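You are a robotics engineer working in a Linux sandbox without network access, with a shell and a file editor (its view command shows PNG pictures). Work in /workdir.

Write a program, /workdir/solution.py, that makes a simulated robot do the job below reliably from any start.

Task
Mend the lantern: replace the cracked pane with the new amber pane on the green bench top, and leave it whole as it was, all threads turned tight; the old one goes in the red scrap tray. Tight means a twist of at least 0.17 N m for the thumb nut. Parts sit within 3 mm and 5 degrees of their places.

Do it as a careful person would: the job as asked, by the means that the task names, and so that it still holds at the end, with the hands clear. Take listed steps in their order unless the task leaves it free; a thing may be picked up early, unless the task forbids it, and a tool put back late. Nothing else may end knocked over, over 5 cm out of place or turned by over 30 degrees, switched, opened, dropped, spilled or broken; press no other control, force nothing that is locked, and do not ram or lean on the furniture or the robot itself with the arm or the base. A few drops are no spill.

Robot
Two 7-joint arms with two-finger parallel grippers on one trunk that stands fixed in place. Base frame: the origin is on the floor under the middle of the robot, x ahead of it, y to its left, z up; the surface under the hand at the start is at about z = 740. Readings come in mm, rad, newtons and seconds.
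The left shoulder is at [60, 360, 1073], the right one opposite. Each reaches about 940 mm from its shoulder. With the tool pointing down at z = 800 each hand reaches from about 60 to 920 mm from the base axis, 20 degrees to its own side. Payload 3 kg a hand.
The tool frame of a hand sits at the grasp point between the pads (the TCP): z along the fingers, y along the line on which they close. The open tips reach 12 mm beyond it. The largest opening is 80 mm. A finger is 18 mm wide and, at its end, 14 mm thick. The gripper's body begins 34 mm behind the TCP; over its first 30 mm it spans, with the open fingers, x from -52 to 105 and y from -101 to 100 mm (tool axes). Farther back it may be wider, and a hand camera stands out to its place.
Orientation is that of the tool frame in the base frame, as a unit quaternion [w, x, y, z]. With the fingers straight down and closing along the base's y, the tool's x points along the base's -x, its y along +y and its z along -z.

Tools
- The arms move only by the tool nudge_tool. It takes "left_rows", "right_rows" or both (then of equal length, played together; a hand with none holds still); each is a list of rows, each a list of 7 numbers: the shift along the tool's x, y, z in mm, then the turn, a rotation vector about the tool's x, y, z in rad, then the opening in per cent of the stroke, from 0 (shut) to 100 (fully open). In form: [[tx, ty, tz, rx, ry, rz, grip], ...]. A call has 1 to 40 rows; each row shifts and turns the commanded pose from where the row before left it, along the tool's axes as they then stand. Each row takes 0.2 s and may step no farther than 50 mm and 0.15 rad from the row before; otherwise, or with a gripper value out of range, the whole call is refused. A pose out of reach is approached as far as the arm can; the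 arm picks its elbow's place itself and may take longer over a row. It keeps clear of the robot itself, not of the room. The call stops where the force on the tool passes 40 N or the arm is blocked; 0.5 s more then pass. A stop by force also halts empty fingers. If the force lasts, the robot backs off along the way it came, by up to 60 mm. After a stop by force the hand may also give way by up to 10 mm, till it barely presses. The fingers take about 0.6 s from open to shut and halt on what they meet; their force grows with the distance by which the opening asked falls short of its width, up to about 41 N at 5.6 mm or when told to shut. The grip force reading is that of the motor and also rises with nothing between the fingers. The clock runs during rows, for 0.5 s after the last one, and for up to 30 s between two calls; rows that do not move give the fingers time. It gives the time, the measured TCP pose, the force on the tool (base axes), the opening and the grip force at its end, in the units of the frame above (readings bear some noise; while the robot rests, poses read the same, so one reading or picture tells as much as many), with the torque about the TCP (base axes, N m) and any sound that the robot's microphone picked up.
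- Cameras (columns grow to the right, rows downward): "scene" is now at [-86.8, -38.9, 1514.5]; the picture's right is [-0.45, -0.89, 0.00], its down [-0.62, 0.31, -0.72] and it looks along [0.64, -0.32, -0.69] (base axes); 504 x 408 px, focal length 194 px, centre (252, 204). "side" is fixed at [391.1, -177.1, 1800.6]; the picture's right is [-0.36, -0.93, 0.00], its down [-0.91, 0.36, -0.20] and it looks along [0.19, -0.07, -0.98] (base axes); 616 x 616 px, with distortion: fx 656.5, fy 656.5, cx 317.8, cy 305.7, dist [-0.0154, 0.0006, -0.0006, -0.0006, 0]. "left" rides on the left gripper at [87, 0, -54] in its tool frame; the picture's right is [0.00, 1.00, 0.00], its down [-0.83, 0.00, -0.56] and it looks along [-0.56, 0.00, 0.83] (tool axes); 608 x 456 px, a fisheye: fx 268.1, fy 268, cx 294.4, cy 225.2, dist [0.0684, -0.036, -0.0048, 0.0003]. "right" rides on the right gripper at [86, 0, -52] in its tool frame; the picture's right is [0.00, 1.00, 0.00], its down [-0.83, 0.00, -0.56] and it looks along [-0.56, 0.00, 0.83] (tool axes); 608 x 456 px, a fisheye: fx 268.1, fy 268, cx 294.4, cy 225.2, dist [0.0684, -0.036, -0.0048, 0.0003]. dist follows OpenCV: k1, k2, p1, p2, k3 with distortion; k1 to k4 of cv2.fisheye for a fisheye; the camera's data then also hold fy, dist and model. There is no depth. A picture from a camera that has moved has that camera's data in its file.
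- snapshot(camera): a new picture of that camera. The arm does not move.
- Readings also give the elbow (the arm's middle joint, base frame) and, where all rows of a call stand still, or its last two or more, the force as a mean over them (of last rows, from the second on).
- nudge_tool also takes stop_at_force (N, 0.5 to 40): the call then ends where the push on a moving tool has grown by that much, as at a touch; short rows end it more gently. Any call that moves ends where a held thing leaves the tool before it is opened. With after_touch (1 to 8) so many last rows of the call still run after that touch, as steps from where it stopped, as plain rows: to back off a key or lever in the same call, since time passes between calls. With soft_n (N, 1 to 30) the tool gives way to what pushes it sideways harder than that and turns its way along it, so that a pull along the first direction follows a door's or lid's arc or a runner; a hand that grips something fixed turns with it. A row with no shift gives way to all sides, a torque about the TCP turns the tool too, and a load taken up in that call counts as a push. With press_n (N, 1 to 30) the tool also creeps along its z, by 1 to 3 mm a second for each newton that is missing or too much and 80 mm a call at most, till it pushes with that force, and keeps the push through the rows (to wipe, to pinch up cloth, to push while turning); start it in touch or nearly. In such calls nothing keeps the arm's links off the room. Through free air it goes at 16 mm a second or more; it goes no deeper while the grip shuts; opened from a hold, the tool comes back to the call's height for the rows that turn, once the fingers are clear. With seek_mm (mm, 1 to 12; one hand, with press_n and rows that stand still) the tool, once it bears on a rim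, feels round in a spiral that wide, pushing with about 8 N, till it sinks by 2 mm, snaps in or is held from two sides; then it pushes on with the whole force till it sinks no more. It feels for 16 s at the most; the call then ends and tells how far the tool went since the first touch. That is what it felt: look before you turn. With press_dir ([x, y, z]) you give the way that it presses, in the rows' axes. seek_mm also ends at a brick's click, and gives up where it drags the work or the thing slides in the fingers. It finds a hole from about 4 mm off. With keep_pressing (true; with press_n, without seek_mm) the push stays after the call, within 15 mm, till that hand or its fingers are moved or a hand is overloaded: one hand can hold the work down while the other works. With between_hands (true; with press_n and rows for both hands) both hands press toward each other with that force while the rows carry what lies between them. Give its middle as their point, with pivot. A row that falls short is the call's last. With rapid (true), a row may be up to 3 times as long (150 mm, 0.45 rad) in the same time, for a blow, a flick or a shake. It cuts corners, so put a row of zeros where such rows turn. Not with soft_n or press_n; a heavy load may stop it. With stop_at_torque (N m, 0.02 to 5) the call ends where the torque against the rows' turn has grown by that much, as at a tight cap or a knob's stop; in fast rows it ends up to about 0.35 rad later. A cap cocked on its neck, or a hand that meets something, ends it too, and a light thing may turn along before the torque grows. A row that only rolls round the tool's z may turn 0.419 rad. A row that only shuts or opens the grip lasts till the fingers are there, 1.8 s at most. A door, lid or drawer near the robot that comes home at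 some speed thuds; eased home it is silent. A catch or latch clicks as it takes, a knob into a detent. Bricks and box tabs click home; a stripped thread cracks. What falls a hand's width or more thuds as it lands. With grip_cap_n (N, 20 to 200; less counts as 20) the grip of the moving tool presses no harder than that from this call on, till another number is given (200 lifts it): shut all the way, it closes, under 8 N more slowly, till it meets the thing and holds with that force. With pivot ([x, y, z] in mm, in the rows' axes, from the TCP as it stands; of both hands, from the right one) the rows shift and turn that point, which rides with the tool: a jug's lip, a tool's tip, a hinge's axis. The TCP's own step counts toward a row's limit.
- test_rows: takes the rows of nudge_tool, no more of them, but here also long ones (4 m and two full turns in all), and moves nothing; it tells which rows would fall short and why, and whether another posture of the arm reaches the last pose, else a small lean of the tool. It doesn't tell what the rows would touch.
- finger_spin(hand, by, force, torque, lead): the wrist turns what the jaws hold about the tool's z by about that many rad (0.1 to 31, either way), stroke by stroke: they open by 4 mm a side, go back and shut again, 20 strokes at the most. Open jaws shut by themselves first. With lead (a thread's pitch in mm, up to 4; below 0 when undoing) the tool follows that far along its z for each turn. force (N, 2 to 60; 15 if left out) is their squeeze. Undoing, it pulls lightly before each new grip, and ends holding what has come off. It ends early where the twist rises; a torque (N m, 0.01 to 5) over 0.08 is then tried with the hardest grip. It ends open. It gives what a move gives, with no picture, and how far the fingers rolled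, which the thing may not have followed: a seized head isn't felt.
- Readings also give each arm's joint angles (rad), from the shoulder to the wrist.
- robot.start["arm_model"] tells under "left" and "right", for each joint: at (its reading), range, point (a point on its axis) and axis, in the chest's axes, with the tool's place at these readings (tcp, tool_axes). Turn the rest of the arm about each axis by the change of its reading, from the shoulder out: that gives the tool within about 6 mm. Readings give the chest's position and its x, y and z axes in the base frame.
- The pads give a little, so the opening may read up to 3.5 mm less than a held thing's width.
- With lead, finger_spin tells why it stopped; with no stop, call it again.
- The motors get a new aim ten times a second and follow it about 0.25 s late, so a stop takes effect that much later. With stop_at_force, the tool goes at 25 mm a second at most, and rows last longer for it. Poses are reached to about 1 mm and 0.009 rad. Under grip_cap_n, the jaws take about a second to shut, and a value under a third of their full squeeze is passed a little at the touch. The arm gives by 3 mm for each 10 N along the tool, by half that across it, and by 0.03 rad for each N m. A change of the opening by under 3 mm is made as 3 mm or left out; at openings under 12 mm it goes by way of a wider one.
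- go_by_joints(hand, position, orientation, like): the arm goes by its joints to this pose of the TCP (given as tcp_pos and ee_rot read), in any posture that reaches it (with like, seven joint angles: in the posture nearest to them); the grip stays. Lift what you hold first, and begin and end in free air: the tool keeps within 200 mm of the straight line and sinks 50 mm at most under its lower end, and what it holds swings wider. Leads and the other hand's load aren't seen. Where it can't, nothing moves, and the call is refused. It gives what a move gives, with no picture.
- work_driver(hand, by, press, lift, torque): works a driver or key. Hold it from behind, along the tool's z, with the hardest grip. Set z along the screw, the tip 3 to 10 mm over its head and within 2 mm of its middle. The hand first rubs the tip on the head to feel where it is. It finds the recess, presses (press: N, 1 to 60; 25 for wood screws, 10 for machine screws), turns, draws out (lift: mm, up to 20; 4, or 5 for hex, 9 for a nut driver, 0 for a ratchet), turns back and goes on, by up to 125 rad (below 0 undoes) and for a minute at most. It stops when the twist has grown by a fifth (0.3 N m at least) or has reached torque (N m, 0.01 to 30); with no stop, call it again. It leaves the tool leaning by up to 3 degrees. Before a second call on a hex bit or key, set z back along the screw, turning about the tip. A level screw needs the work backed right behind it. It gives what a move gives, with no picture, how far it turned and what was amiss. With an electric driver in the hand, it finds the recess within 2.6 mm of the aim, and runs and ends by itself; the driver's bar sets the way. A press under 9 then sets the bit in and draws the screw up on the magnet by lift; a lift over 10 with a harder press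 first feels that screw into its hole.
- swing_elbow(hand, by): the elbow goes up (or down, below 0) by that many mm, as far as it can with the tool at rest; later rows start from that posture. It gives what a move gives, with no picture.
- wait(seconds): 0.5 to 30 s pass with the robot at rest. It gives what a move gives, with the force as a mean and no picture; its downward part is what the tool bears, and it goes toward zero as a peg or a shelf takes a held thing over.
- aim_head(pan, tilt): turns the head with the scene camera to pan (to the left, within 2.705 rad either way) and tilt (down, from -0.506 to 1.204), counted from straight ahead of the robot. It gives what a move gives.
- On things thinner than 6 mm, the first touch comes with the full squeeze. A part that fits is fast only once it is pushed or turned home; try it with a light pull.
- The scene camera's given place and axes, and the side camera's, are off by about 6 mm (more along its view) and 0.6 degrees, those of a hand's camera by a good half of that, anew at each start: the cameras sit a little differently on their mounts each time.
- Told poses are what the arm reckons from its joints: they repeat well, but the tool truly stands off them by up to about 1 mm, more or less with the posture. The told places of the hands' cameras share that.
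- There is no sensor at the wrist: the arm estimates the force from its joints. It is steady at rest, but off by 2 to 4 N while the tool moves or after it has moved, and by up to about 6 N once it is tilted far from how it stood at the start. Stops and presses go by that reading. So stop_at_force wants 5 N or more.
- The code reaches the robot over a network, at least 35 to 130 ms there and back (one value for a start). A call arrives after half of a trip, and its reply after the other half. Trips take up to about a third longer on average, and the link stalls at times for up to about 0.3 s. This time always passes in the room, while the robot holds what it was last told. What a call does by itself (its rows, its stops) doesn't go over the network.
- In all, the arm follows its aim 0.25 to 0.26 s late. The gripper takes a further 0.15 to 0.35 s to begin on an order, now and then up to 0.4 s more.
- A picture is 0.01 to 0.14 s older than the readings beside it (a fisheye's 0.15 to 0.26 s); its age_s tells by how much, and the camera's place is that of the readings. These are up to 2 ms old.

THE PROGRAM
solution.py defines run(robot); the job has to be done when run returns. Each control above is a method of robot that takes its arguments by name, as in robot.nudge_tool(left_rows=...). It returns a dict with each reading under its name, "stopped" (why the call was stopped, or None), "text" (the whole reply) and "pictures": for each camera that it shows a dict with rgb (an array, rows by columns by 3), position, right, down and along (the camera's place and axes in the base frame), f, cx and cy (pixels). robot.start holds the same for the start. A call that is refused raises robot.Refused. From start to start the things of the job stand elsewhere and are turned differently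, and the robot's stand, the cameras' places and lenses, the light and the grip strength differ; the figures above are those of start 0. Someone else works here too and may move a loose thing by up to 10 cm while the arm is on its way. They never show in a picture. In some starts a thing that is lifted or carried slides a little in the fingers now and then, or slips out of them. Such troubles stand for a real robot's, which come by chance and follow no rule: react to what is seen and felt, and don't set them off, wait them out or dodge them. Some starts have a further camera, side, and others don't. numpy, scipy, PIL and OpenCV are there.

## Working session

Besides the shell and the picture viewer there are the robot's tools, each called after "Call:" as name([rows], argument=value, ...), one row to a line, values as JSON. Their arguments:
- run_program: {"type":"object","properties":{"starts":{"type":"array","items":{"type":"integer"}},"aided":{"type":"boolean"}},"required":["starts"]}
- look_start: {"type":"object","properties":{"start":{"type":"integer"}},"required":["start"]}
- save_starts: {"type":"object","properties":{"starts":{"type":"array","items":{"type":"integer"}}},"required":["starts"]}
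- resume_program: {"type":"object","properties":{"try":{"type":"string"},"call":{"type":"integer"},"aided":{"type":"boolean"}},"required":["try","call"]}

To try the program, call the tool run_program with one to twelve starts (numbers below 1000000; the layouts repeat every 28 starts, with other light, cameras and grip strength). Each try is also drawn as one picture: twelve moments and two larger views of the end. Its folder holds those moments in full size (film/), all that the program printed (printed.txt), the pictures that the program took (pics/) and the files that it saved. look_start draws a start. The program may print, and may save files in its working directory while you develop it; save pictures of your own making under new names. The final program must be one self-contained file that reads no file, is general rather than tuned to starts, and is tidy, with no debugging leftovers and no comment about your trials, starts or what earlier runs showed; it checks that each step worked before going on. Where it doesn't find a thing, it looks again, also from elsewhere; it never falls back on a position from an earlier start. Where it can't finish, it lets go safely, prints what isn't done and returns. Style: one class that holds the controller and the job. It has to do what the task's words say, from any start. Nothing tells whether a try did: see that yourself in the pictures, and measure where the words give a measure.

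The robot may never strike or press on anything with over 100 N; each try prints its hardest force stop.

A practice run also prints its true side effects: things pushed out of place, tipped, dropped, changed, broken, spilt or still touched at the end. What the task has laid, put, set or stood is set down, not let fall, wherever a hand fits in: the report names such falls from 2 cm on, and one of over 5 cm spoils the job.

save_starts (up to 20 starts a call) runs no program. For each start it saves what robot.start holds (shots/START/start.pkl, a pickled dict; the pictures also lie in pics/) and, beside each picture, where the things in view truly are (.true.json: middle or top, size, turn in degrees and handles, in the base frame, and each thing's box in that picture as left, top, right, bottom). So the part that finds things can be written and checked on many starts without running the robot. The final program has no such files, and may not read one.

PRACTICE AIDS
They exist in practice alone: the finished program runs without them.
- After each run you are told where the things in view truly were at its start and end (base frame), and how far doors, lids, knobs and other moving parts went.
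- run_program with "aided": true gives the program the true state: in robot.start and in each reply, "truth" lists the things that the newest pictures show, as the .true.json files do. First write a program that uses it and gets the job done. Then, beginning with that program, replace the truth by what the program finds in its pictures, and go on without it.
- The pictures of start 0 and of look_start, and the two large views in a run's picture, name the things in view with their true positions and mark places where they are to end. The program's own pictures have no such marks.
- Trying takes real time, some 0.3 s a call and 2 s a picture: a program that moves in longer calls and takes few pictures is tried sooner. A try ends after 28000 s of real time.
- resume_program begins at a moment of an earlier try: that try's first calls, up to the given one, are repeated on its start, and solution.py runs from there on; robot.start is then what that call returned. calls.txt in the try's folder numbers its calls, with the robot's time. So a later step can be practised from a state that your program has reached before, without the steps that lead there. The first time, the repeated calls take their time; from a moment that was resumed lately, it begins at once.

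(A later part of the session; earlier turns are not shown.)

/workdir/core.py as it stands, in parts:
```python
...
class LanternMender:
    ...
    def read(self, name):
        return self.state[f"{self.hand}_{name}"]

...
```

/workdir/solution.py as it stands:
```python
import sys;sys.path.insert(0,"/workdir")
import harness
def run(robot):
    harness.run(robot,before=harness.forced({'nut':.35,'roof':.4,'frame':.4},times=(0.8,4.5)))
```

```bash
cd /workdir && cat src/f_job.py
```

```text
    # ----------------------------------------------------------------------------- handling

    def hover(self, tool):
        """This pose, but at the lantern raised till all is above its top, as it may have been moved."""
        if gap(tool, self.lantern.T) > 2 * WALL:
            return tool
        moving = [thing(fingers(0), tool)] + ([thing(self.held.solids, tool @ self.hold)] if self.held else [])
        return raised(tool, max(0, outline([self.lantern])[:, 2].max() + 20 - outline(moving)[:, 2].min()))

    def feasible(self, part, grasps, rise=0):
        """Those of the grasps, set higher by rise, that leave the fingers room and haven't failed twice."""
        T = self.where(part)
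        tools = self.usable([raised(T @ G, rise) for G in grasps], 1, part.opening)
        return [inverse(T) @ tool for tool in tools
                if sum(gap(tool, other) < 6 and abs(tool[:3, 1] @ other[:3, 1]) > 0.9 for other in part.misses) < 2]

    def usual_grasp(self, part):
        """One of the usual poses of the tool on the part, if there is one by which it gets to its next place."""
        if part.fallen:
            return None
        T, grasps = self.where(part), self.feasible(part, part.grasps)
        if part.seated or part.kind == "nut":
            wishes = [[T]] if part.spot is None else [turned_by(part.spot, part.period), [T]]
        else:
            wishes = [turned_by(self.lantern.T @ part.home, period) for period in part.keying]
        return first_of(self.best_of([(G, [T @ G, goal @ G]) for G in grasps for goal in goals]) for goals in wishes)

    def awkward_grasp(self, part):
        """A pose of the tool on a part that can't be taken in the usual way."""
        T = self.where(part)
        choices = (self.feasible(part, grasps, rise) for grasps in part.awkward for rise in part.rises)
        grasp = first_of(self.best_of([(G, [T @ G, backed(T @ G, 35)]) for G in grasps]) for grasps in choices)
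        if grasp is None:
            raise RuntimeError(f"{part.name} lies where the fingers can't get round it")
        return grasp

    def take(self, part):
        """Close the fingers on the part."""
        if abs(self.read("joint angles")[2]) > np.pi / 2:  # the shoulder has turned over
            self.unwind()
        for _ in range(8):
            grasp = self.usual_grasp(part)
            grasp = self.awkward_grasp(part) if grasp is None else grasp
            self.opening = part.opening
            self.travel(self.hover(backed(self.where(part) @ grasp, 35)))
            if not part.fallen and not self.locate(self.lantern if part.seated else part):
                continue
            target = self.where(part) @ grasp
            self.align(backed(target, 26))
            if self.descend(target, step=5) < 2.5:
                hold = inverse(self.tool()) @ self.where(part)
                self.set_opening(0)
                if abs(self.read("gripper_width") - part.width) < 3.6:
                    self.held, self.hold = part, pose((hold[0, 3], inverse(grasp)[1, 3], hold[2, 3]))
                    self.hold[:3, :3], part.misses = inverse(grasp)[:3, :3], []
                    return
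                self.set_opening(part.opening)
            part.misses.append(target)
            self.move(backed(target, 35))
            if part.fallen:
                self.find(part, self.where(part))
        raise RuntimeError(f"{part.name} can't be grasped")

    def lift(self):
        """Draw the held part straight up, clear of where it stood."""
        part = self.held
        part.solids, part.seated, part.fallen = KINDS[part.kind]["solids"], False, False
        self.assemble()
        goals = [self.hover(raised(self.aim, height)) for height in range(36, 200, 12)]
        if not self.move(next((T for T, room in zip(goals, self.rooms(goals, 0)) if room > 10), goals[0]), step=8):
            raise RuntimeError(f"{part.name} is stuck")

    def pick_up(self, part):
        self.take(part)
        askew = part.fallen or lean_of(self.hold) > 0.01 or abs(self.hold[0, 3]) > 6
        if part.kind == "nut" and part.seated:
            self.unscrew()
        self.lift()
        if part.kind == "pane" and askew:
            self.regrasp()

    def let_go(self, seated=False):
        part, self.held = self.held, None
        part.T, part.seated = self.tool() @ self.hold, seated
        self.assemble()
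        self.play([self.eased()] * 2, [0, part.opening])
        self.move(raised(self.aim, 35), step=20, rest=4)

    def bookings(self, but):
        return [thing(part.solids, part.spot) for part in self.parts if part is not but and part.spot is not None]

    def bare_spots(self, part, least, ample):
        """Poses for the part with at least so much bare bench round it; those with ample room, and near, come first."""
        free = self.bare.copy()
        for item in self.things() + self.bookings(but=part):
            cv2.fillConvexPoly(free, footprint(item, self.cells[0, 0]), 0)
        clearance = cv2.distanceTransform(np.pad(free, 1), cv2.DIST_L2, 5)[1:-1, 1:-1] * CELL
        places, spots = self.cells[::4, ::4], []
        remoteness = (np.linalg.norm(places - self.lantern.T[:3, 3], axis=-1)
                      + np.maximum(np.linalg.norm((places - self.shoulder)[..., :2], axis=-1), 600))
        for yaw in np.arange(0, part.period, np.pi / 12):
            shape = np.zeros((49, 49), np.uint8)
            cv2.fillConvexPoly(shape, footprint(thing(part.solids, upright(0, 0, 0, yaw)), -24 * CELL), 1)
            room = cv2.erode(clearance, shape)[::4, ::4]
            merit = 8 * np.minimum(room, ample) - remoteness
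            spots += [(m, place, yaw) for m, place in zip(merit[room > least], places[room > least])]
        return (upright(*place, yaw) for _, place, yaw in sorted(spots, key=lambda spot: -spot[0]))

    def handy_spots(self, part):
        """Bare spots, some way apart, at which the hand has room and to which it gets with ease."""
        found, things = [], self.things() + self.bookings(but=part)
        for spot in self.bare_spots(part, self.leeway, self.leeway):
            tools = [spot @ G for G in part.grasps if self.reaches(spot @ G) and self.stretch(spot @ G) < 700]
            if (tools and all(gap(spot, other) > 25 for other in found)
                    and any(room > 20 and self.route(raised(tool, 30))
                            for tool, room in zip(tools, self.rooms(tools, things=things)))):
                found.append(spot)
                yield spot

    def plan_parking(self):
        """Book places for the two big parts, as roomy as the bench allows, so that the nuts are put elsewhere."""
        for self.leeway in (34, 26, 20, 14, 6):
            for self.roof.spot in self.handy_spots(self.roof):
                self.frame.spot = first_of(self.handy_spots(self.frame))
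                if self.frame.spot is not None:
                    return
        raise RuntimeError("there is no room on the bench for the lantern's parts")

    def set_down(self, choose):
        """Bring the held part down on the first bare spot for which choose gives a tool pose with enough room."""
        ample, tries = self.leeway + 2 if lean_of(self.hold) < 0.6 else 120, 0
        for room, spot in ((room, spot) for room in (14, 4) for spot in self.bare_spots(self.held, room, ample)):
            goal = choose(spot, room + 4)
            if goal is None or self.route(raised(goal, 30)) is None:
                continue
            resting = goal @ self.hold
            self.travel(raised(goal, 30))
            self.check_hold(self.look())
            goal = resting @ inverse(self.hold)
            self.descend(raised(goal, 8), step=5)
            if self.descend(raised(goal, -4)) < 8 + self.unseen_slide():
                return
            self.move(raised(goal, 30))
            cv2.fillConvexPoly(self.bare, footprint(thing(self.held.solids, resting), self.cells[0, 0]), 0)
            tries += 1
            if tries == 4:
                break
        raise RuntimeError(f"there is no place to put {self.held.name}")

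    def unseen_slide(self):
        """How far the held part may hang lower than it is thought to."""
        return 22 if self.held.kind == "pane" else 3

    def park(self):
        """Set the held part down on the bench: upright if the hand can lean that far, else on its side."""
        part, lean = self.held, lean_of(self.hold)
        axis = unit(np.cross(self.hold[2, :3], -UP))
        tilts = np.unique(np.maximum(0 if lean < 1.3 else 1.5, lean - np.arange(0.45, 0.86, 0.08)))
        lies = [pose(turn=axis * tilt) for tilt in tilts]
        lies = [raised(lie, -outline([thing(part.solids, lie)])[:, 2].min()) for lie in lies]

        def choose(spot, margin):
            return first_of(self.carry_pose(spot, part.period, margin if lean < 0.1 else 2.5, lie) for lie in lies)

        self.set_down(choose)
        part.spot = None
        self.let_go()
        if lean < 0.1:
            self.locate(part)
        else:
            self.find(part, part.T)

    def set_right(self, part):
        """Park a loose part anew till it stands upright and can be taken in the usual way."""
        for _ in range(8):
            if part.seated or (self.parked(part) and self.usual_grasp(part) is not None):
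                return
            self.pick_up(part)
            self.park()
        raise RuntimeError(f"{part.name} can't be stood up")

    def regrasp(self):
        """Stand the held pane on the bench, and shift the fingers round it to the middle of its top."""
        pane = self.held
        grasp = min(pane.grasps, key=lambda G: np.linalg.norm(turn_between(G, inverse(self.hold))))

        def choose(spot, margin):
            T = self.best_of([(T, [T @ grasp, T @ inverse(self.hold)]) for T in turned_by(spot, np.pi)], margin + 7)
            return None if T is None else T @ inverse(self.hold)

        self.set_down(choose)
        target = at_height(self.tool() @ self.hold, BENCH) @ grasp
        self.held = None
        self.set_opening(12.5)
        reached = self.follow(self.line(self.aim, target, step=6) + [target] * 2)
        self.held, self.hold = pane, inverse(grasp) if reached else inverse(self.tool()) @ target @ inverse(grasp)
        self.play([self.aim] * 4, [0] * 4)
        standing = at_height(self.tool() @ self.hold, BENCH)
        self.hold = inverse(self.tool()) @ standing @ pose((pane_shift(self.look(), standing), 0, 0))
        self.lift()

    def seat(self):
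        """Lower the held part into its place in the lantern; a nut onto the start of its thread."""
        part, failures = self.held, 0
        home = raised(part.home, THREAD if part.kind == "nut" else 0)
        for _ in range(10):
            goal = first_of(self.carry_pose(self.lantern.T @ home, period) for period in part.keying)
            if goal is None:
                raise RuntimeError(f"{part.name} can't be brought to its place")
            self.travel(self.hover(raised(goal, part.depth + 20)))
            view = self.look()
            self.check_hold(view)
            if not self.locate(self.lantern, view):
                continue
            T, yaw = self.lantern.T @ home, yaw_of(self.tool() @ self.hold)
            goal = upright(*T[:3, 3], yaw - (part.kind != "nut") * wrapped(yaw - yaw_of(T), np.pi)) @ inverse(self.hold)
            self.align(raised(goal, part.depth + 6 + self.unseen_slide()))
            if self.lower(goal, part.depth):
                return
            self.move(at_height(self.aim, goal[2, 3] + part.depth + 45), step=8)
            failures += 1
            if part.kind != "pane":  # it may have tipped in the fingers
                self.park()
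                self.set_right(part)
                self.pick_up(part)
            elif failures % 2 == 0:
                self.regrasp()
        raise RuntimeError(f"{part.name} doesn't go into its place")

    def lower(self, goal, depth):
        """Lower the held part by depth into goal. If a small one bears on a rim, feel for the way in.
        A broad one would tip and wedge on a stud, so it goes on only if it has slipped over both."""
        broad = self.held.kind in BROAD
        entered = raised(goal, depth - 5 if broad else max(depth - 7, -1))
        bears = self.descend(entered) > 3
        if broad and (bears or self.has_tipped()):
            return False
        if bears:
            self.play([self.aim] * 3, press_n=8, seek_mm=4)
            if self.tool()[2, 3] > entered[2, 3] + 3:
                return False
            goal = at_height(self.aim, goal[2, 3])
        if self.aim[2, 3] > goal[2, 3] + 8:
            self.descend(raised(goal, 5), step=5)
        return self.descend(raised(goal, -2)) < 1.5 + self.unseen_slide()

    def lay_in_tray(self):
        """Lean the held pane over the tray's floor, set its foot down and let it sink on a finger."""
        pane = self.held
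        for _ in range(4):
            options = []
            for yaw in yaw_of(self.tray.T) + np.arange(0, 2 * np.pi, np.pi / 12):
                for back, turn in ((42, 0), (42, np.pi), (28, 0), (28, np.pi)):
                    foot = upright(*self.tray.T[:2, 3], BENCH + 5.5, yaw) @ pose((0, back, 0), (0.66, 0, 0))
                    goal = foot @ upright(0, 0, 0, turn) @ inverse(self.hold)
                    options.append(((goal, -heading(yaw + np.pi / 2)), [goal, raised(goal, 40)]))
            choice = self.best_of(options, 3)
            if choice is None:
                raise RuntimeError("the scrap tray is out of reach")
            goal, away = choice
            before = self.tray.T
            self.travel(raised(goal, 40))
            if self.locate(self.tray):
                goal = self.tray.T @ inverse(before) @ goal
                self.descend(raised(goal, 8), step=5)
                if self.descend(raised(goal, -4)) < self.unseen_slide():
                    break
                self.move(raised(goal, 40))
        else:
            raise RuntimeError("the cracked pane doesn't go into the tray")
        self.held = pane.T = None
        self.move(raised(self.aim, 1))
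        for width in (12, 24, 40, 60, 80):
            self.set_opening(width)
        self.move(shifted(self.aim, 5 * away - 4 * UP), step=3)
        self.move(shifted(self.aim, 12 * away), step=3, rest=1)
        self.move(raised(self.aim, 60), step=20, rest=4)

    # --------------------------------------------------------------------------------- nuts

    def stroke_range(self, place):
        """The longest run of rolls through which the hand has room at this place."""
        rolls = np.arange(*EASY_ROLLS, 0.05)
        tall = [item for item in self.things() if item is not self.lantern]
        poses = [tool_down(place, self.yaw_for(place, roll)) for roll in rolls]
        free = [room > 12 for room in self.rooms(poses, things=tall)]
        edges = np.flatnonzero(np.diff(np.r_[0, free, 0])).reshape(-1, 2)
        first, last = max(edges, key=lambda run: run[1] - run[0], default=(0, 0))
        if last - first < 6:
            raise RuntimeError("there is no room to turn a nut")
        return sorted(self.yaw_for(place, rolls[[first, last - 1]]))

    def yaw(self, T):
        return self.yaw_for(T[:3, 3], self.attitude(T)[1])

    def rolling(self, place, first, last, rise=0.0):
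        """The poses of a roll about the tool's own axis, from one yaw to another."""
        shares = np.linspace(0, 1, int(abs(last - first) / 0.4) + 2)[1:]
        return [tool_down(place + rise * share * UP, first + (last - first) * share) for share in shares]

    def grip_anew(self, place, yaw, then=()):
        """Open, roll the hand back to yaw, close it on the nut with the TCP at place and go on through then."""
        eased, now, above = self.eased(), self.yaw(self.aim), place + 2 * UP
        back = [eased, tool_down(above, now), *self.rolling(above, now, yaw)]
        if not self.play([eased] + back, [0] + [self.held.opening] * len(back)):
            raise RuntimeError("the hand met something beside a nut")
        self.aim = self.tool()
        self.play([tool_down(place, yaw)] * 2 + list(then), [self.held.opening] + [0] * (1 + len(then)))

    def unscrew(self):
        nut = self.held
        place = self.where(nut)[:3, 3] + NUT_GRIP * UP
        low, high = self.stroke_range(place)
        turns = 0.0
        for needed in THREAD / PITCH + np.array([0.6, 2.0, 4.0]):
            while turns < needed:
                more = min((high - low) / (2 * np.pi), needed - turns + 0.01)
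                before, after = np.minimum(THREAD, np.array([turns, turns + more]) * PITCH)
                start = place + before * UP
                self.grip_anew(start, low, self.rolling(start, low, low + more * 2 * np.pi, after - before))
                turns += more
            self.hold = inverse(tool_down((0, 0, self.tool()[2, 3] - self.where(nut)[2, 3] - THREAD), 0))
            if self.comes_off():
                return
        raise RuntimeError("a thumb nut doesn't come off")

    def comes_off(self):
        """Raise the nut a little. If the lantern rises with it, lower it again."""
        start = self.aim
        self.held.seated = False
        self.assemble()
        self.move(raised(start, 6), step=3, rest=4)
        found = fit(self.lantern, [self.look()], self.things(but=self.lantern), (5, 5, 4, 0.04, 0.04, 0.1))
        self.held.seated = True
        if (found.T @ self.held.home)[2, 3] < self.where(self.held)[2, 3] + 2.5:
            return True
        self.move(start, step=2)
        return False

    def screw_down(self):
        """Run the nut down its stud, and then pull it round bit by bit till it is tight.

        One reading of the twist tells little, and its offset is learnt while the nut runs freely.
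        The nut is tight once several readings in a row are at twice TIGHT, or once two grips have slipped
        on it at more than TIGHT, or once it drags the pressed-down lantern round, which takes more still."""
        place = at_height(self.tool() @ self.hold, BENCH + SEAT["nut"] + NUT_GRIP)[:3, 3]
        low, high = self.stroke_range(place)
        turns, spent, wary, slips, drags, idle, twists = 0.0, True, 0, 0, 0, [], []

        def twist_over(least, readings):
            return sum(twists[-readings:]) > readings * least

        while not (twist_over(2.2 * TIGHT, 5) or slips == 2 or drags + twist_over(TIGHT, 3) >= 2):
            if turns > THREAD / PITCH + 2:
                raise RuntimeError("a thumb nut doesn't get tight")
            if spent:
                self.grip_anew(place + max(0, THREAD - turns * PITCH) * UP, high)
            before, to_go = self.yaw(self.aim), (THREAD / PITCH - 0.15 - turns) * 2 * np.pi
            if to_go > PULL and wary <= 0:
                wary = 0 if self.press_round(min(before - low, to_go), stop_at_torque=0.4) else 12
                drags, twists = 0, []
                idle += [] if wary else [self.read("moment")[2]]
            else:
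                if not twists:
                    self.dragged(place)  # the lantern also creeps while the nut runs freely
                self.press_round(PULL)
                twists.append(self.read("moment")[2] - np.median(idle or 0))
                drags += int(self.dragged(place) > PULL / 2)
                wary -= not twist_over(TIGHT, 1)
            sunk = self.tool()[2, 3] < place[2] - 1.8
            slips += sunk and twist_over(TIGHT, 6)
            turns += (before - self.yaw(self.aim)) / (2 * np.pi)
            spent = sunk or self.yaw(self.aim) - low < PULL
        if self.tool()[2, 3] > place[2] + 3:
            raise RuntimeError("a thumb nut jams before it is down")

    def press_round(self, angle, **options):
        """Turn the held nut clockwise, pressing on it."""
        yaw = self.yaw(self.aim)
        return self.play(self.rolling(self.aim[:3, 3], yaw, yaw - angle), press_n=10, **options)

    def dragged(self, place):
        """How far the lantern has turned clockwise round the stud at place since it was last seen."""
        view, last = self.look(), self.lantern.T
        guesses = [pose(place, -angle * UP) @ pose(-place) @ last for angle in np.arange(0, 0.6, 0.04)]
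        fits = [fit(thing(self.lantern.solids, T), [view], play=(1, 1, 0, 0, 0, 0.02), reaches=(6, 2)) for T in guesses]
        found = max(fits, key=lambda found: found.count)
        if found.share > 0.35:
            self.lantern.T = found.T
        return turn_between(self.lantern.T, last)[2]

    # -------------------------------------------------------------------------------- steps

    def lose(self, part, how):
        """Break off the step, because its part has gone astray."""
        self.stray, self.held = part, None
        raise RuntimeError(f"{part.name} {how}")

    def persist(self, step):
        """Do the step; if its part goes astray, find that and begin again."""
        for tries_left in range(5, -1, -1):
            try:
                return step()
            except RuntimeError:
                if self.stray is None or not tries_left:
                    raise
                self.recover()

    def recover(self):
        """Find where the stray part has come to rest."""
        part, self.stray, last = self.stray, None, self.tool() @ self.hold
        part.T, part.seated = None, False
        self.assemble()
        self.opening = part.opening
        self.move(self.hover(raised(self.aim, 50)), rest=8)
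        if part is not self.old_pane or not self.tray_holds_pane():
            self.find(part, last)

    def take_off(self, part):
        if part.seated:
            self.pick_up(part)
            self.park()
        self.set_right(part)

    def scrap_old_pane(self):
        if self.old_pane.seated or self.old_pane.T is not None:
            self.pick_up(self.old_pane)
            self.lay_in_tray()
            if not self.tray_holds_pane():
                self.lose(self.old_pane, "can't be seen in the tray")

    def put_on(self, part):
        if part.kind != "pane":
            self.set_right(part)
        if part.seated:
            return
        self.pick_up(part)
        self.seat()
        if part.kind == "nut":
            self.screw_down()
        self.let_go(seated=True)
        view = self.look()
        self.locate(self.lantern, view)
        if part.kind != "nut" and not self.sits_in_place(part, [view]):
            self.lose(part, "doesn't sit in its place")

    def steps(self):
        first, second = self.nuts
        return [("find the things", self.take_stock),
                ("take off the first nut", lambda: self.take_off(first)),
                ("take off the second nut", lambda: self.take_off(second)),
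                ("take off the roof", lambda: self.take_off(self.roof)),
                ("take off the frame", lambda: self.take_off(self.frame)),
                ("put the cracked pane in the tray", self.scrap_old_pane),
                ("put in the new pane", lambda: self.put_on(self.new_pane)),
                ("put on the frame", lambda: self.put_on(self.frame)),
                ("put on the roof", lambda: self.put_on(self.roof)),
                ("screw on the first nut", lambda: self.put_on(second)),
                ("screw on the second nut", lambda: self.put_on(first)),
                ("draw back", self.draw_back)]

    def draw_back(self):
        self.opening = 80.0
        self.travel(tool_down((350, -330 * self.side, BENCH + 380), np.pi))

    def put_away(self):
        """Set the held part down on the bench or in the tray, or else bring it back to its place in the lantern."""
        try:
            if self.held.kind == "pane":
                self.lay_in_tray()
            else:
                self.park()
        except RuntimeError:
            if self.held is None:
                return
            self.seat()
            self.let_go(seated=True)

    def give_up(self):
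        """Let go of the held part where it is borne, and draw back."""
        try:
            if self.held and (self.held.seated or self.read("contact_force")[2] > 5):
                self.let_go()
            elif self.held:
                self.put_away()
            self.move(self.hover(raised(self.aim, 40)), stop_at_force=10)
            self.draw_back()
        except Exception as trouble:
            print(f"The arm stays where it is: {trouble}.")

    def mend(self):
        steps = self.steps()
        for number, (_, step) in enumerate(steps):
            try:
                self.persist(step)
            except Exception as trouble:
                print(f"Stopped: {trouble}. Not done: {', '.join(name for name, _ in steps[number:])}.")
                self.give_up()
                return
        print("The lantern is mended.")


def run(robot):
    LanternMender(robot).mend()
```

```bash
cd /workdir && cat src/d_job.py
```

```text
# ---------------------------------------------------------------------------------- the job

ROLLS = (-3.63, 2.05)  # what the last joint can do, counted from where the camera faces the shoulder
EASY_ROLLS = (-3.1, 1.6)  # what it can do wherever the elbow is
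STRETCH = (250.0, 716.0)  # how far the wrist may be from the shoulder
ELBOW_UP = (0.0, 0.0, 2.1, 0.0, 1.05, 0.0)  # the angles of the joints after the first, with the upper arm straight up
GIVE = 0.35  # how far the arm yields along the tool for each newton
PITCH, THREAD = 1.0, 6.0  # a nut's rise per turn, and how far it is screwed on
NUT_GRIP = 15.5  # the height of the TCP over a nut's underside
TIGHT = 0.17  # N m
PULL = 0.1  # the last of a nut's way goes in turns this short
QUARTERS = np.arange(4) * np.pi / 2
MOUNT_PLAY = (4, 4, 8, 0.01, 0.01, 0.01)

MAX_LEAN = 0.87  # how far the hand may lean from straight down
ALL_ROUND, HALF_ROUND = np.arange(0, 2 * np.pi, 0.25), np.arange(0, np.pi, 0.1)


def tipped(grasps, tips):
    """The grasps turned about the line on which the fingers close; above 0 the camera's side goes up."""
    return [G @ pose(turn=(0, tip, 0)) for G in grasps for tip in tips]


def ever_more_tipped(grasps):
    """Lists of the grasps tipped ever farther; less so toward the camera, which would meet the bench."""
    return [tipped(grasps, (tip, -0.65 * tip)) for tip in np.arange(0, 3.6, 0.1)]


def endwise(middle):
    """Grasps from all round on the two ends of a part."""
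    return [upright(0, 0, middle, yaw) @ pose(turn=(side * np.pi / 2, 0, 0)) for yaw in ALL_ROUND for side in (-1, 1)]


def across_bar(sides, y, z, places):
    """Grasps from above across a bar that runs along x, at these places on it."""
    return [upright(0, 0, 0, side) @ tool_down((x, y, z), yaw) for side in sides for x in places for yaw in (0, np.pi)]


def stud_holes(*heights):
    return [((x, y, z), np.sign(x * y)) for x in (-WALL, WALL) for y in (-WALL, WALL) for z in heights]


def turned_about(point, turn):
    return pose(point, turn) @ pose(np.negative(point))


# What is known of each kind of part:
#   width, opening: how wide it is where it is held, and how far the fingers open to go round it
#   depth: how far it rises before it is free of its seat
#   period, flip: the turns after which it looks the same; mimic: the one after which it nearly does
#   keying: the turns after which it goes into its place again; the way round that it was comes first
#   marks, holes: the pattern that it is sought by, and its spots with a hole (1) or without (-1)
#   grasps: the tool's usual poses on it
#   awkward, rises: lists of further ones, the better first, and how much higher the fingers may be set
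KINDS = {
    "nut": dict(solids=NUT, width=24.0, opening=36.0, depth=8.0, keying=[0.25],
                period=0.25, flip=np.eye(4), mimic=turned_about((0, 0, 12), (np.pi, 0, 0)),
                marks=top_marks(NUT[:1], 0), holes=[((0, 0, 0), 1), ((0, 0, 22), -1)],
                grasps=[tool_down((0, 0, NUT_GRIP), yaw) for yaw in ALL_ROUND],
                awkward=[*ever_more_tipped([tool_down((0, 0, 14.5), yaw) for yaw in ALL_ROUND]), endwise(11)],
                rises=(0, 5, 10)),
    "roof": dict(solids=ROOF, width=27.0, opening=50.0, depth=20.0, keying=[2 * np.pi, np.pi],
                 period=np.pi / 2, flip=np.eye(4), mimic=upright(0, 0, 0, np.pi / 2),
                 marks=top_marks(ROOF[:1], 0), holes=stud_holes(6),
                 grasps=[tool_down((0, 0, 42), yaw) for yaw in QUARTERS],
                 awkward=ever_more_tipped([tool_down((0, 0, 42), yaw) for yaw in ALL_ROUND]), rises=(0, 5)),
    "frame": dict(solids=FRAME, width=24.0, opening=42.0, depth=34.0, keying=[2 * np.pi, np.pi],
                  period=np.pi / 2, flip=turned_about((0, 0, 7), unit(np.array([1, 1, 0])) * np.pi),
                  mimic=upright(0, 0, 0, np.pi / 2), marks=top_marks(FRAME, 0), holes=stud_holes(0, 14),
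                  grasps=across_bar(QUARTERS, -WALL, 14, [0]),
                  awkward=ever_more_tipped(across_bar(QUARTERS, -WALL, 13, (-20, 0, 20))), rises=(0, 4)),
    "pane": dict(solids=PANE, width=5.0, opening=22.0, depth=88.0, keying=[np.pi],
                 period=np.pi, flip=turned_about(PANE[0].middle, (np.pi, 0, 0)),
                 mimic=turned_about(PANE[0].middle, (0, np.pi / 2, 0)), marks=top_marks(PANE + RACK, -8), holes=[],
                 grasps=across_bar([0], 0, PANE_TOP - 8, [0]),
                 awkward=[tipped(across_bar([0], 0, PANE_TOP - 10, (-33, -22, -12, 12, 22, 33)),
                                 np.arange(-0.85, 0.86, 0.05))],
                 rises=(0,)),
}
BROAD = ("roof", "frame")  # these hide much from the camera, and tip in the fingers when they bear on a stud


def new_part(kind, name, home=None):
    """A part that is seated at home, its pose in the lantern, or else is at T: stood there, or fallen.
    spot is the place on the bench that is booked for it, misses are the tool's poses that failed to grasp it."""
    return Record(**KINDS[kind], kind=kind, name=name, home=home, seated=home is not None, fallen=False,
                  T=None, spot=None, misses=[])


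def seated_solids(parts, count=None):
    """The solids, or the first count of them, of each of the parts that is seated, in the lantern's frame."""
    return [s for part in parts if part.seated for s in moved(part.solids[:count], part.home)]


class LanternMender:
    """The controller and the job. A step that can't be done raises a RuntimeError that says why."""

    def __init__(self, robot):
        self.robot, self.state = robot, robot.start
        self.use("right")
        self.mount = np.eye(4)  # where the hand's camera truly sits, from where it is told to
        self.held, self.hold = None, None  # the part in the hand, and its pose in the tool frame
        self.stray = None  # the part that has left the fingers, or isn't where it was put
        self.nuts = [new_part("nut", "a thumb nut", upright(x, y, SEAT["nut"], 0)) for x, y in STUDS]
        self.roof = new_part("roof", "the roof", upright(0, 0, SEAT["roof"], 0))
        self.frame = new_part("frame", "the frame", upright(0, 0, SEAT["frame"], 0))
        self.panes = [new_part("pane", "a pane", upright(0, 0, 0, yaw) @ pose((0, -WALL, SEAT["pane"])))
                      for yaw in QUARTERS]
        self.new_pane = new_part("pane", "the new pane")
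        self.new_pane.solids = PANE + RACK  # till it is lifted, the two are sought as one
        self.parts = [*self.nuts, self.roof, self.frame, *self.panes, self.new_pane]
        self.lantern = thing(BODY, None, kind="lantern", name="the lantern", period=np.pi)
        self.tray = thing(TRAY, None, kind="tray", name="the scrap tray", period=np.pi,
                          marks=top_marks([solid("red", (-85, 85), (-75, 75), (0, 25))], 0))
        self.rack, self.fixtures = thing(RACK, None), []
        self.old_pane = self.bench = self.cells = self.bare = self.leeway = None
        self.assemble()

    # ------------------------------------------------------------------------------ the arm

    def use(self, hand):
        self.hand, self.side = hand, 1 if hand == "right" else -1
        self.shoulder = np.add(self.robot.start["chest position"], self.robot.start["arm_model"][hand]["point"][0])
        self.aim, self.opening = self.tool(), min(80.0, self.read("gripper_width"))

    def read(self, name):
        return self.state[f"{self.hand}_{name}"]

    def tool(self):
        w, x, y, z = self.read("ee_rot")
        return pose(self.read("tcp_pos"), Rotation.from_quat([x, y, z, w]).as_rotvec())

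    def rows(self, poses, openings):
        """The rows that lead from the present aim through these poses, as the tools' argument."""
        rows = [[*(inverse(A) @ B)[:3, 3], *turn_between(A, B), opening / 0.8]
                for A, B, opening in zip([self.aim, *poses], poses, openings)]
        return {f"{self.hand}_rows": np.round(rows, 6).tolist()}

    def play(self, poses, openings=None, **options):
        """Run one row for each pose, with these openings or the present one. True if nothing stopped them."""
        openings = openings or [self.opening] * len(poses)
        for first in range(0, len(poses), 40):
            last = min(first + 40, len(poses))
            self.state = self.robot.nudge_tool(**self.rows(poses[first:last], openings[first:last]), **options)
            self.aim, self.opening = poses[last - 1], openings[last - 1]
            if self.state["stopped"] or "seek_mm" in options:
                self.aim = self.tool()
            if "press_n" in options and not self.state["stopped"]:
                self.aim = at_height(self.aim, self.tool()[2, 3] - GIVE * options["press_n"])
            if self.held and self.read("gripper_width") < self.held.width - 3.6:
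                self.lose(self.held, "slipped out of the fingers")
            if self.state["stopped"]:
                return False
        return True

    def set_opening(self, width):
        self.play([self.aim], [width])

    def eased(self):
        """The aim at which the hand no longer presses down."""
        return at_height(self.aim, max(self.aim[2, 3], self.tool()[2, 3]))

    def heed_reading(self):
        """In free air, take half of what the tool lacks of its aim for a lasting error."""
        error = inverse(self.aim) @ self.tool()
        self.aim = self.aim @ pose(error[:3, 3] / 2, turn_between(np.eye(4), error) / 2)

    def wrist(self, T):
        out = T[:3, 3] - self.shoulder
        return T[:3, 3] - 207 * T[:3, 2] - 88 * unit(out - T[:3, 2] * (out @ T[:3, 2]))

    def yaw_for(self, place, roll):
        return bearing(place - self.shoulder) + np.pi - self.side * roll

    def attitude(self, T):
        """The hand's lean from straight down, as a rotation vector, and the roll of its last joint."""
        lean = unit(np.cross(-UP, T[:3, 2])) * lean_of(T)
        roll = self.side * (self.yaw_for(T[:3, 3], 0) - yaw_of(pose(turn=-lean) @ T))
        return lean, wrapped(roll - np.mean(ROLLS)) + np.mean(ROLLS)

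    def stretch(self, T):
        return np.linalg.norm(self.wrist(T) - self.shoulder)

    def reaches(self, T):
        """Whether the arm gets there. Far out, the elbow has no choice and the whole roll can be used;
        close in, the wrist is bent too far for the hand to lean."""
        least, most = ROLLS if self.stretch(T) > 550 else EASY_ROLLS
        return (lean_of(T) < MAX_LEAN and STRETCH[0] + 200 * lean_of(T) < self.stretch(T) < STRETCH[1]
                and least <= self.attitude(T)[1] <= most)

    def can_follow(self, goal):
        """Whether the robot says that the arm can go from where it is to goal. Asked for leaning poses only."""
        if lean_of(goal) < 0.2:
            return True
        poses = self.line(self.aim, goal)
        poses = poses[::-(len(poses) // 40 + 1)][::-1]
        return "fall short" not in self.robot.test_rows(**self.rows(poses, [self.opening] * len(poses)))["text"]

    def line(self, A, B, step=40.0):
        """The poses of a straight move, rolling the way that the last joint can follow."""
        ends = []
        for T in (A, B):
            lean, roll = self.attitude(T)
            ends.append(np.array([*T[:3, 3], *lean, self.yaw_for(T[:3, 3], roll)]))
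        change = ends[1] - ends[0]
        count = max(np.linalg.norm(change[:3]) / step, (np.linalg.norm(change[3:6]) + abs(change[6])) / 0.14)
        return [pose(s[:3], s[3:6]) @ tool_down((0, 0, 0), s[6]) for s in np.linspace(*ends, int(count) + 2)[1:]]

    def move(self, goal, step=40.0, rest=0, **options):
        return self.play(self.line(self.aim, goal, step) + [goal] * rest, **options)

    def align(self, goal):
        """Go exactly to a pose close by, through free air."""
        for _ in range(3):
            self.move(goal, step=15, rest=1)
            self.heed_reading()
            if gap(self.tool(), goal) < 0.7:
                break

    def descend(self, goal, step=2.0):
        """Go gently down to goal, or till the hand bears on something. Tells how far it stays above."""
        for _ in range(6):
            before = self.tool()[2, 3]
            if self.move(goal, step, stop_at_force=6) or not goal[2, 3] + 2 < self.tool()[2, 3] < before - 1:
                break
        return self.tool()[2, 3] - goal[2, 3]

    # ------------------------------------------------------------------------ finding a way

    def assemble(self):
        """Bring the lantern's model, and the pattern it is sought by, up to date with its parts."""
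        self.lantern.solids = BODY + seated_solids(self.parts)
        topmost = (seated_solids([self.roof, *self.nuts], 1) or seated_solids([self.frame])
                   or BODY[:1] + POSTS + seated_solids(self.parts))
        self.lantern.marks = top_marks(topmost)

    def where(self, part):
        return self.lantern.T @ part.home if part.seated else part.T

    def parked(self, part):
        """Whether the part stands upright and flat on the bench."""
        return not part.seated and part.T[2, 3] + tilt_of(part.T) * size_of(part.solids) / 2 < BENCH + 4

    def things(self, but=None):
        """All that is known to stand on the bench."""
        loose = [part for part in self.parts if not part.seated and part is not self.held]
        return [item for item in (self.lantern, self.tray, self.rack, *self.fixtures, *loose)
                if item is not but and item.T is not None]

    def rooms(self, poses, width=None, things=None):
        """For each pose of the tool, how far hand and forearm stay off the things and the bench.
        With width, the fingers at that opening count too, and so does the part that they hold."""
        things = self.things() if things is None else things
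        moving = [thing(HAND, np.eye(4))]
        if width is not None:
            moving += [thing(fingers(width), np.eye(4))] + ([thing(self.held.solids, self.hold)] if self.held else [])
        fixed, own = outline(things), outline(moving)
        for T in poses:
            points, theirs = carry_points(T, own), carry_points(inverse(T), fixed)
            forearm = self.wrist(T) + np.outer(np.arange(0, 300, 20), unit(self.shoulder - self.wrist(T)))
            yield min(points[:, 2].min() - BENCH, *(distance_to(item, theirs).min() for item in moving),
                      *(distance_to(item, points).min() for item in things),
                      *(distance_to(item, forearm).min() - 60 for item in things))

    def route(self, goal):
        """The poses of the lowest way to goal that keeps clear of everything, if there is one."""
        start = self.aim
        margin = min(20, *self.rooms([start, goal], self.opening)) - 1.5
        routes = [[start, goal]] if gap(start, goal) < 40 else []
        for first, back in ((0, 0), (0, 100), (100, 100)):
            for level in BENCH + np.arange(80, 420, 30):
                leave, arrive = (at_height(T, max(level, T[2, 3], goal[2, 3])) for T in (start, goal))
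                corners = [shifted(T, by * heading(bearing(self.shoulder - T[:3, 3])))
                           for T, by in ((leave, first), (leave, back), (arrive, back), (arrive, first))]
                routes.append([start, *corners, goal])
        for route in routes:
            legs = [(A, B) for A, B in zip(route, route[1:]) if not np.allclose(A, B)]
            probes = [T for leg in legs for T in self.line(*leg, step=20)]
            if (all(STRETCH[0] - 25 < self.stretch(T) < STRETCH[1] + 4 for T in probes)
                    and all(room > margin for room in self.rooms(probes, self.opening))):
                return [T for A, B in legs for T in self.line(A, B) + [B]] + [goal] * 3
        return None

    def follow(self, route):
        """Run along the route. True if the tool got to its end."""
        if not self.play(route):
            raise RuntimeError("the arm met something on its way")
        lack = inverse(self.tool()) @ route[-1]
        if np.linalg.norm(lack[:3, 3]) > 8 or np.linalg.norm(turn_between(self.tool(), route[-1])) > 0.05:
            self.aim = self.tool()
            return False
        self.heed_reading()
        return True

    def unwind(self):
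        """Bring the arm back into its usual posture, with the elbow up. This is done high over the bench,
        so far out that the upper arm stands straight: there the shoulder can turn with the tool at rest."""
        yaw = bearing(self.lantern.T[:3, 3] - self.shoulder)
        goal = at_height(tool_down(self.shoulder + 540 * heading(yaw), yaw + np.pi), BENCH + 350)
        route = self.route(goal)
        if route:
            self.follow(route)
            x, y, z, w = Rotation.from_matrix(goal[:3, :3]).as_quat().tolist()
            with suppress(self.robot.Refused):
                self.state = self.robot.swing_elbow(hand=self.hand, by=300)
                self.state = self.robot.go_by_joints(hand=self.hand, position=goal[:3, 3].tolist(),
                                                     orientation=[w, x, y, z], like=[self.side * yaw, *ELBOW_UP])
            self.aim = self.tool()

    def travel(self, goal):
        """Go to goal; if the arm falls short, once more from its usual posture."""
        route = self.route(goal)
        if route and self.follow(route):
            return
        self.unwind()
        route = self.route(goal)
        if not route or not self.follow(route):
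            raise RuntimeError("the arm can't get to where it has to go")

    def usable(self, poses, margin=15.0, width=None):
        """Those of the poses that are in reach and leave the hand this much room."""
        poses = [T for T in poses if self.reaches(T)]
        return [T for T, room in zip(poses, self.rooms(poses, width)) if room > margin]
```

```bash
cd /workdir && ls -d */074_start274 */074_start285 2>/dev/null; cat ev.sh; cat lg.sh; ls; 
```

```text
runs/074_start274
runs/074_start285
#!/bin/bash
grep '^ [<>]\|FORCED\|EXC\|== \|HELD\|hold \|seek\|SITS\|MADE' runs/$1/log.txt | sed 's/ q7 .*E\[[^]]*\]//'| grep -v 'dragged\|check_hold\|> lower\|> lift\|set_right\|let_go\|stroke_r' | cut -c1-${W:-110}
#!/bin/bash
# lg.sh run_start from_step [to_step]
awk -v a="== step $2 " -v b="== step ${3:-99} " 'index($0,a){p=1} index($0,b){p=0} p' runs/$1/log.txt | sed "s/ \[cracked pane [^]]*\] [^]]*\]//" | grep -v '^  File\|^    [a-z_. =]*(\|^ *[~^]*$\|^Traceback\|^    try' | sed "s/{'stop_at_force': 6}/SF/; s/yaw//; s/ tilt0.0//; s/ tilt0$//" | cut -c1-${W:-200}
__pycache__
build.sh
core.py
dev.py
drop.py
dv.py
e1.py
e10.py
e11.py
e12.py
e13.py
e14.py
e15.py
e16.py
e17.py
e18.py
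e19.py
e2.py
e20.py
e21.py
e22.py
e23.py
e24.py
e25.py
e26.py
e27.py
e28.py
e29.py
e3.py
e30.py
e31.py
e32.py
e33.py
e34.py
e35.py
e36.py
e37.py
e38.py
e4.py
e5.py
e6.py
e7.py
e8.py
e9.py
ed.py
ev.sh
fallback_044.py
fits.py
harness.py
layouts.py
lg.sh
mont.py
mv.py
my
pics
probe.py
pv.py
rs.sh
runs
see.py
shots
show.py
sm.py
sm2.py
solution.py
src
src_035
src_055
src_061
src_067
start0
stub.py
summ.py
t1.py
t10.py
t11.py
t12.py
t13.py
t14.py
t15.py
t16.py
t17.py
t18.py
t19.py
t2.py
t20.py
t21.py
t22.py
t23.py
t24.py
t3.py
t30.py
t31.py
t32.py
t33.py
t34.py
t35.py
t36.py
t37.py
t38.py
t39.py
t4.py
t40.py
t41.py
t42.py
t43.py
t44.py
t45.py
t46.py
t47.py
t48.py
t49.py
t5.py
t50.py
t51.py
t52.py
t53.py
t54.py
t55.py
t56.py
t6.py
t7.py
t8.py
t9.py
tq.py
tq2.py
tq3.py
tw.py
tw2.py
twist.py
unused.py
xlib.py
xp.py
```

```bash
cd /workdir && cp core.py solution.py && cp core.py fallback_075.py && python -c "import ast;ast.parse(open('solution.py').read())" && grep -n "truth\|open(" solution.py; ls runs/074_start274 | head; ls runs/074_start274/film | head -20
```

```text
calls.txt
ck0.pkl
ck1.pkl
ck2.pkl
film
film.png
fits.pkl
log.txt
pics
printed.txt
00_0s.png
01_26s.png
02_49s.png
03_85s.png
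04_117s.png
05_150s.png
06_180s.png
07_227s.png
08_287s.png
09_366s.png
10_432s.png
11_517s.png
```

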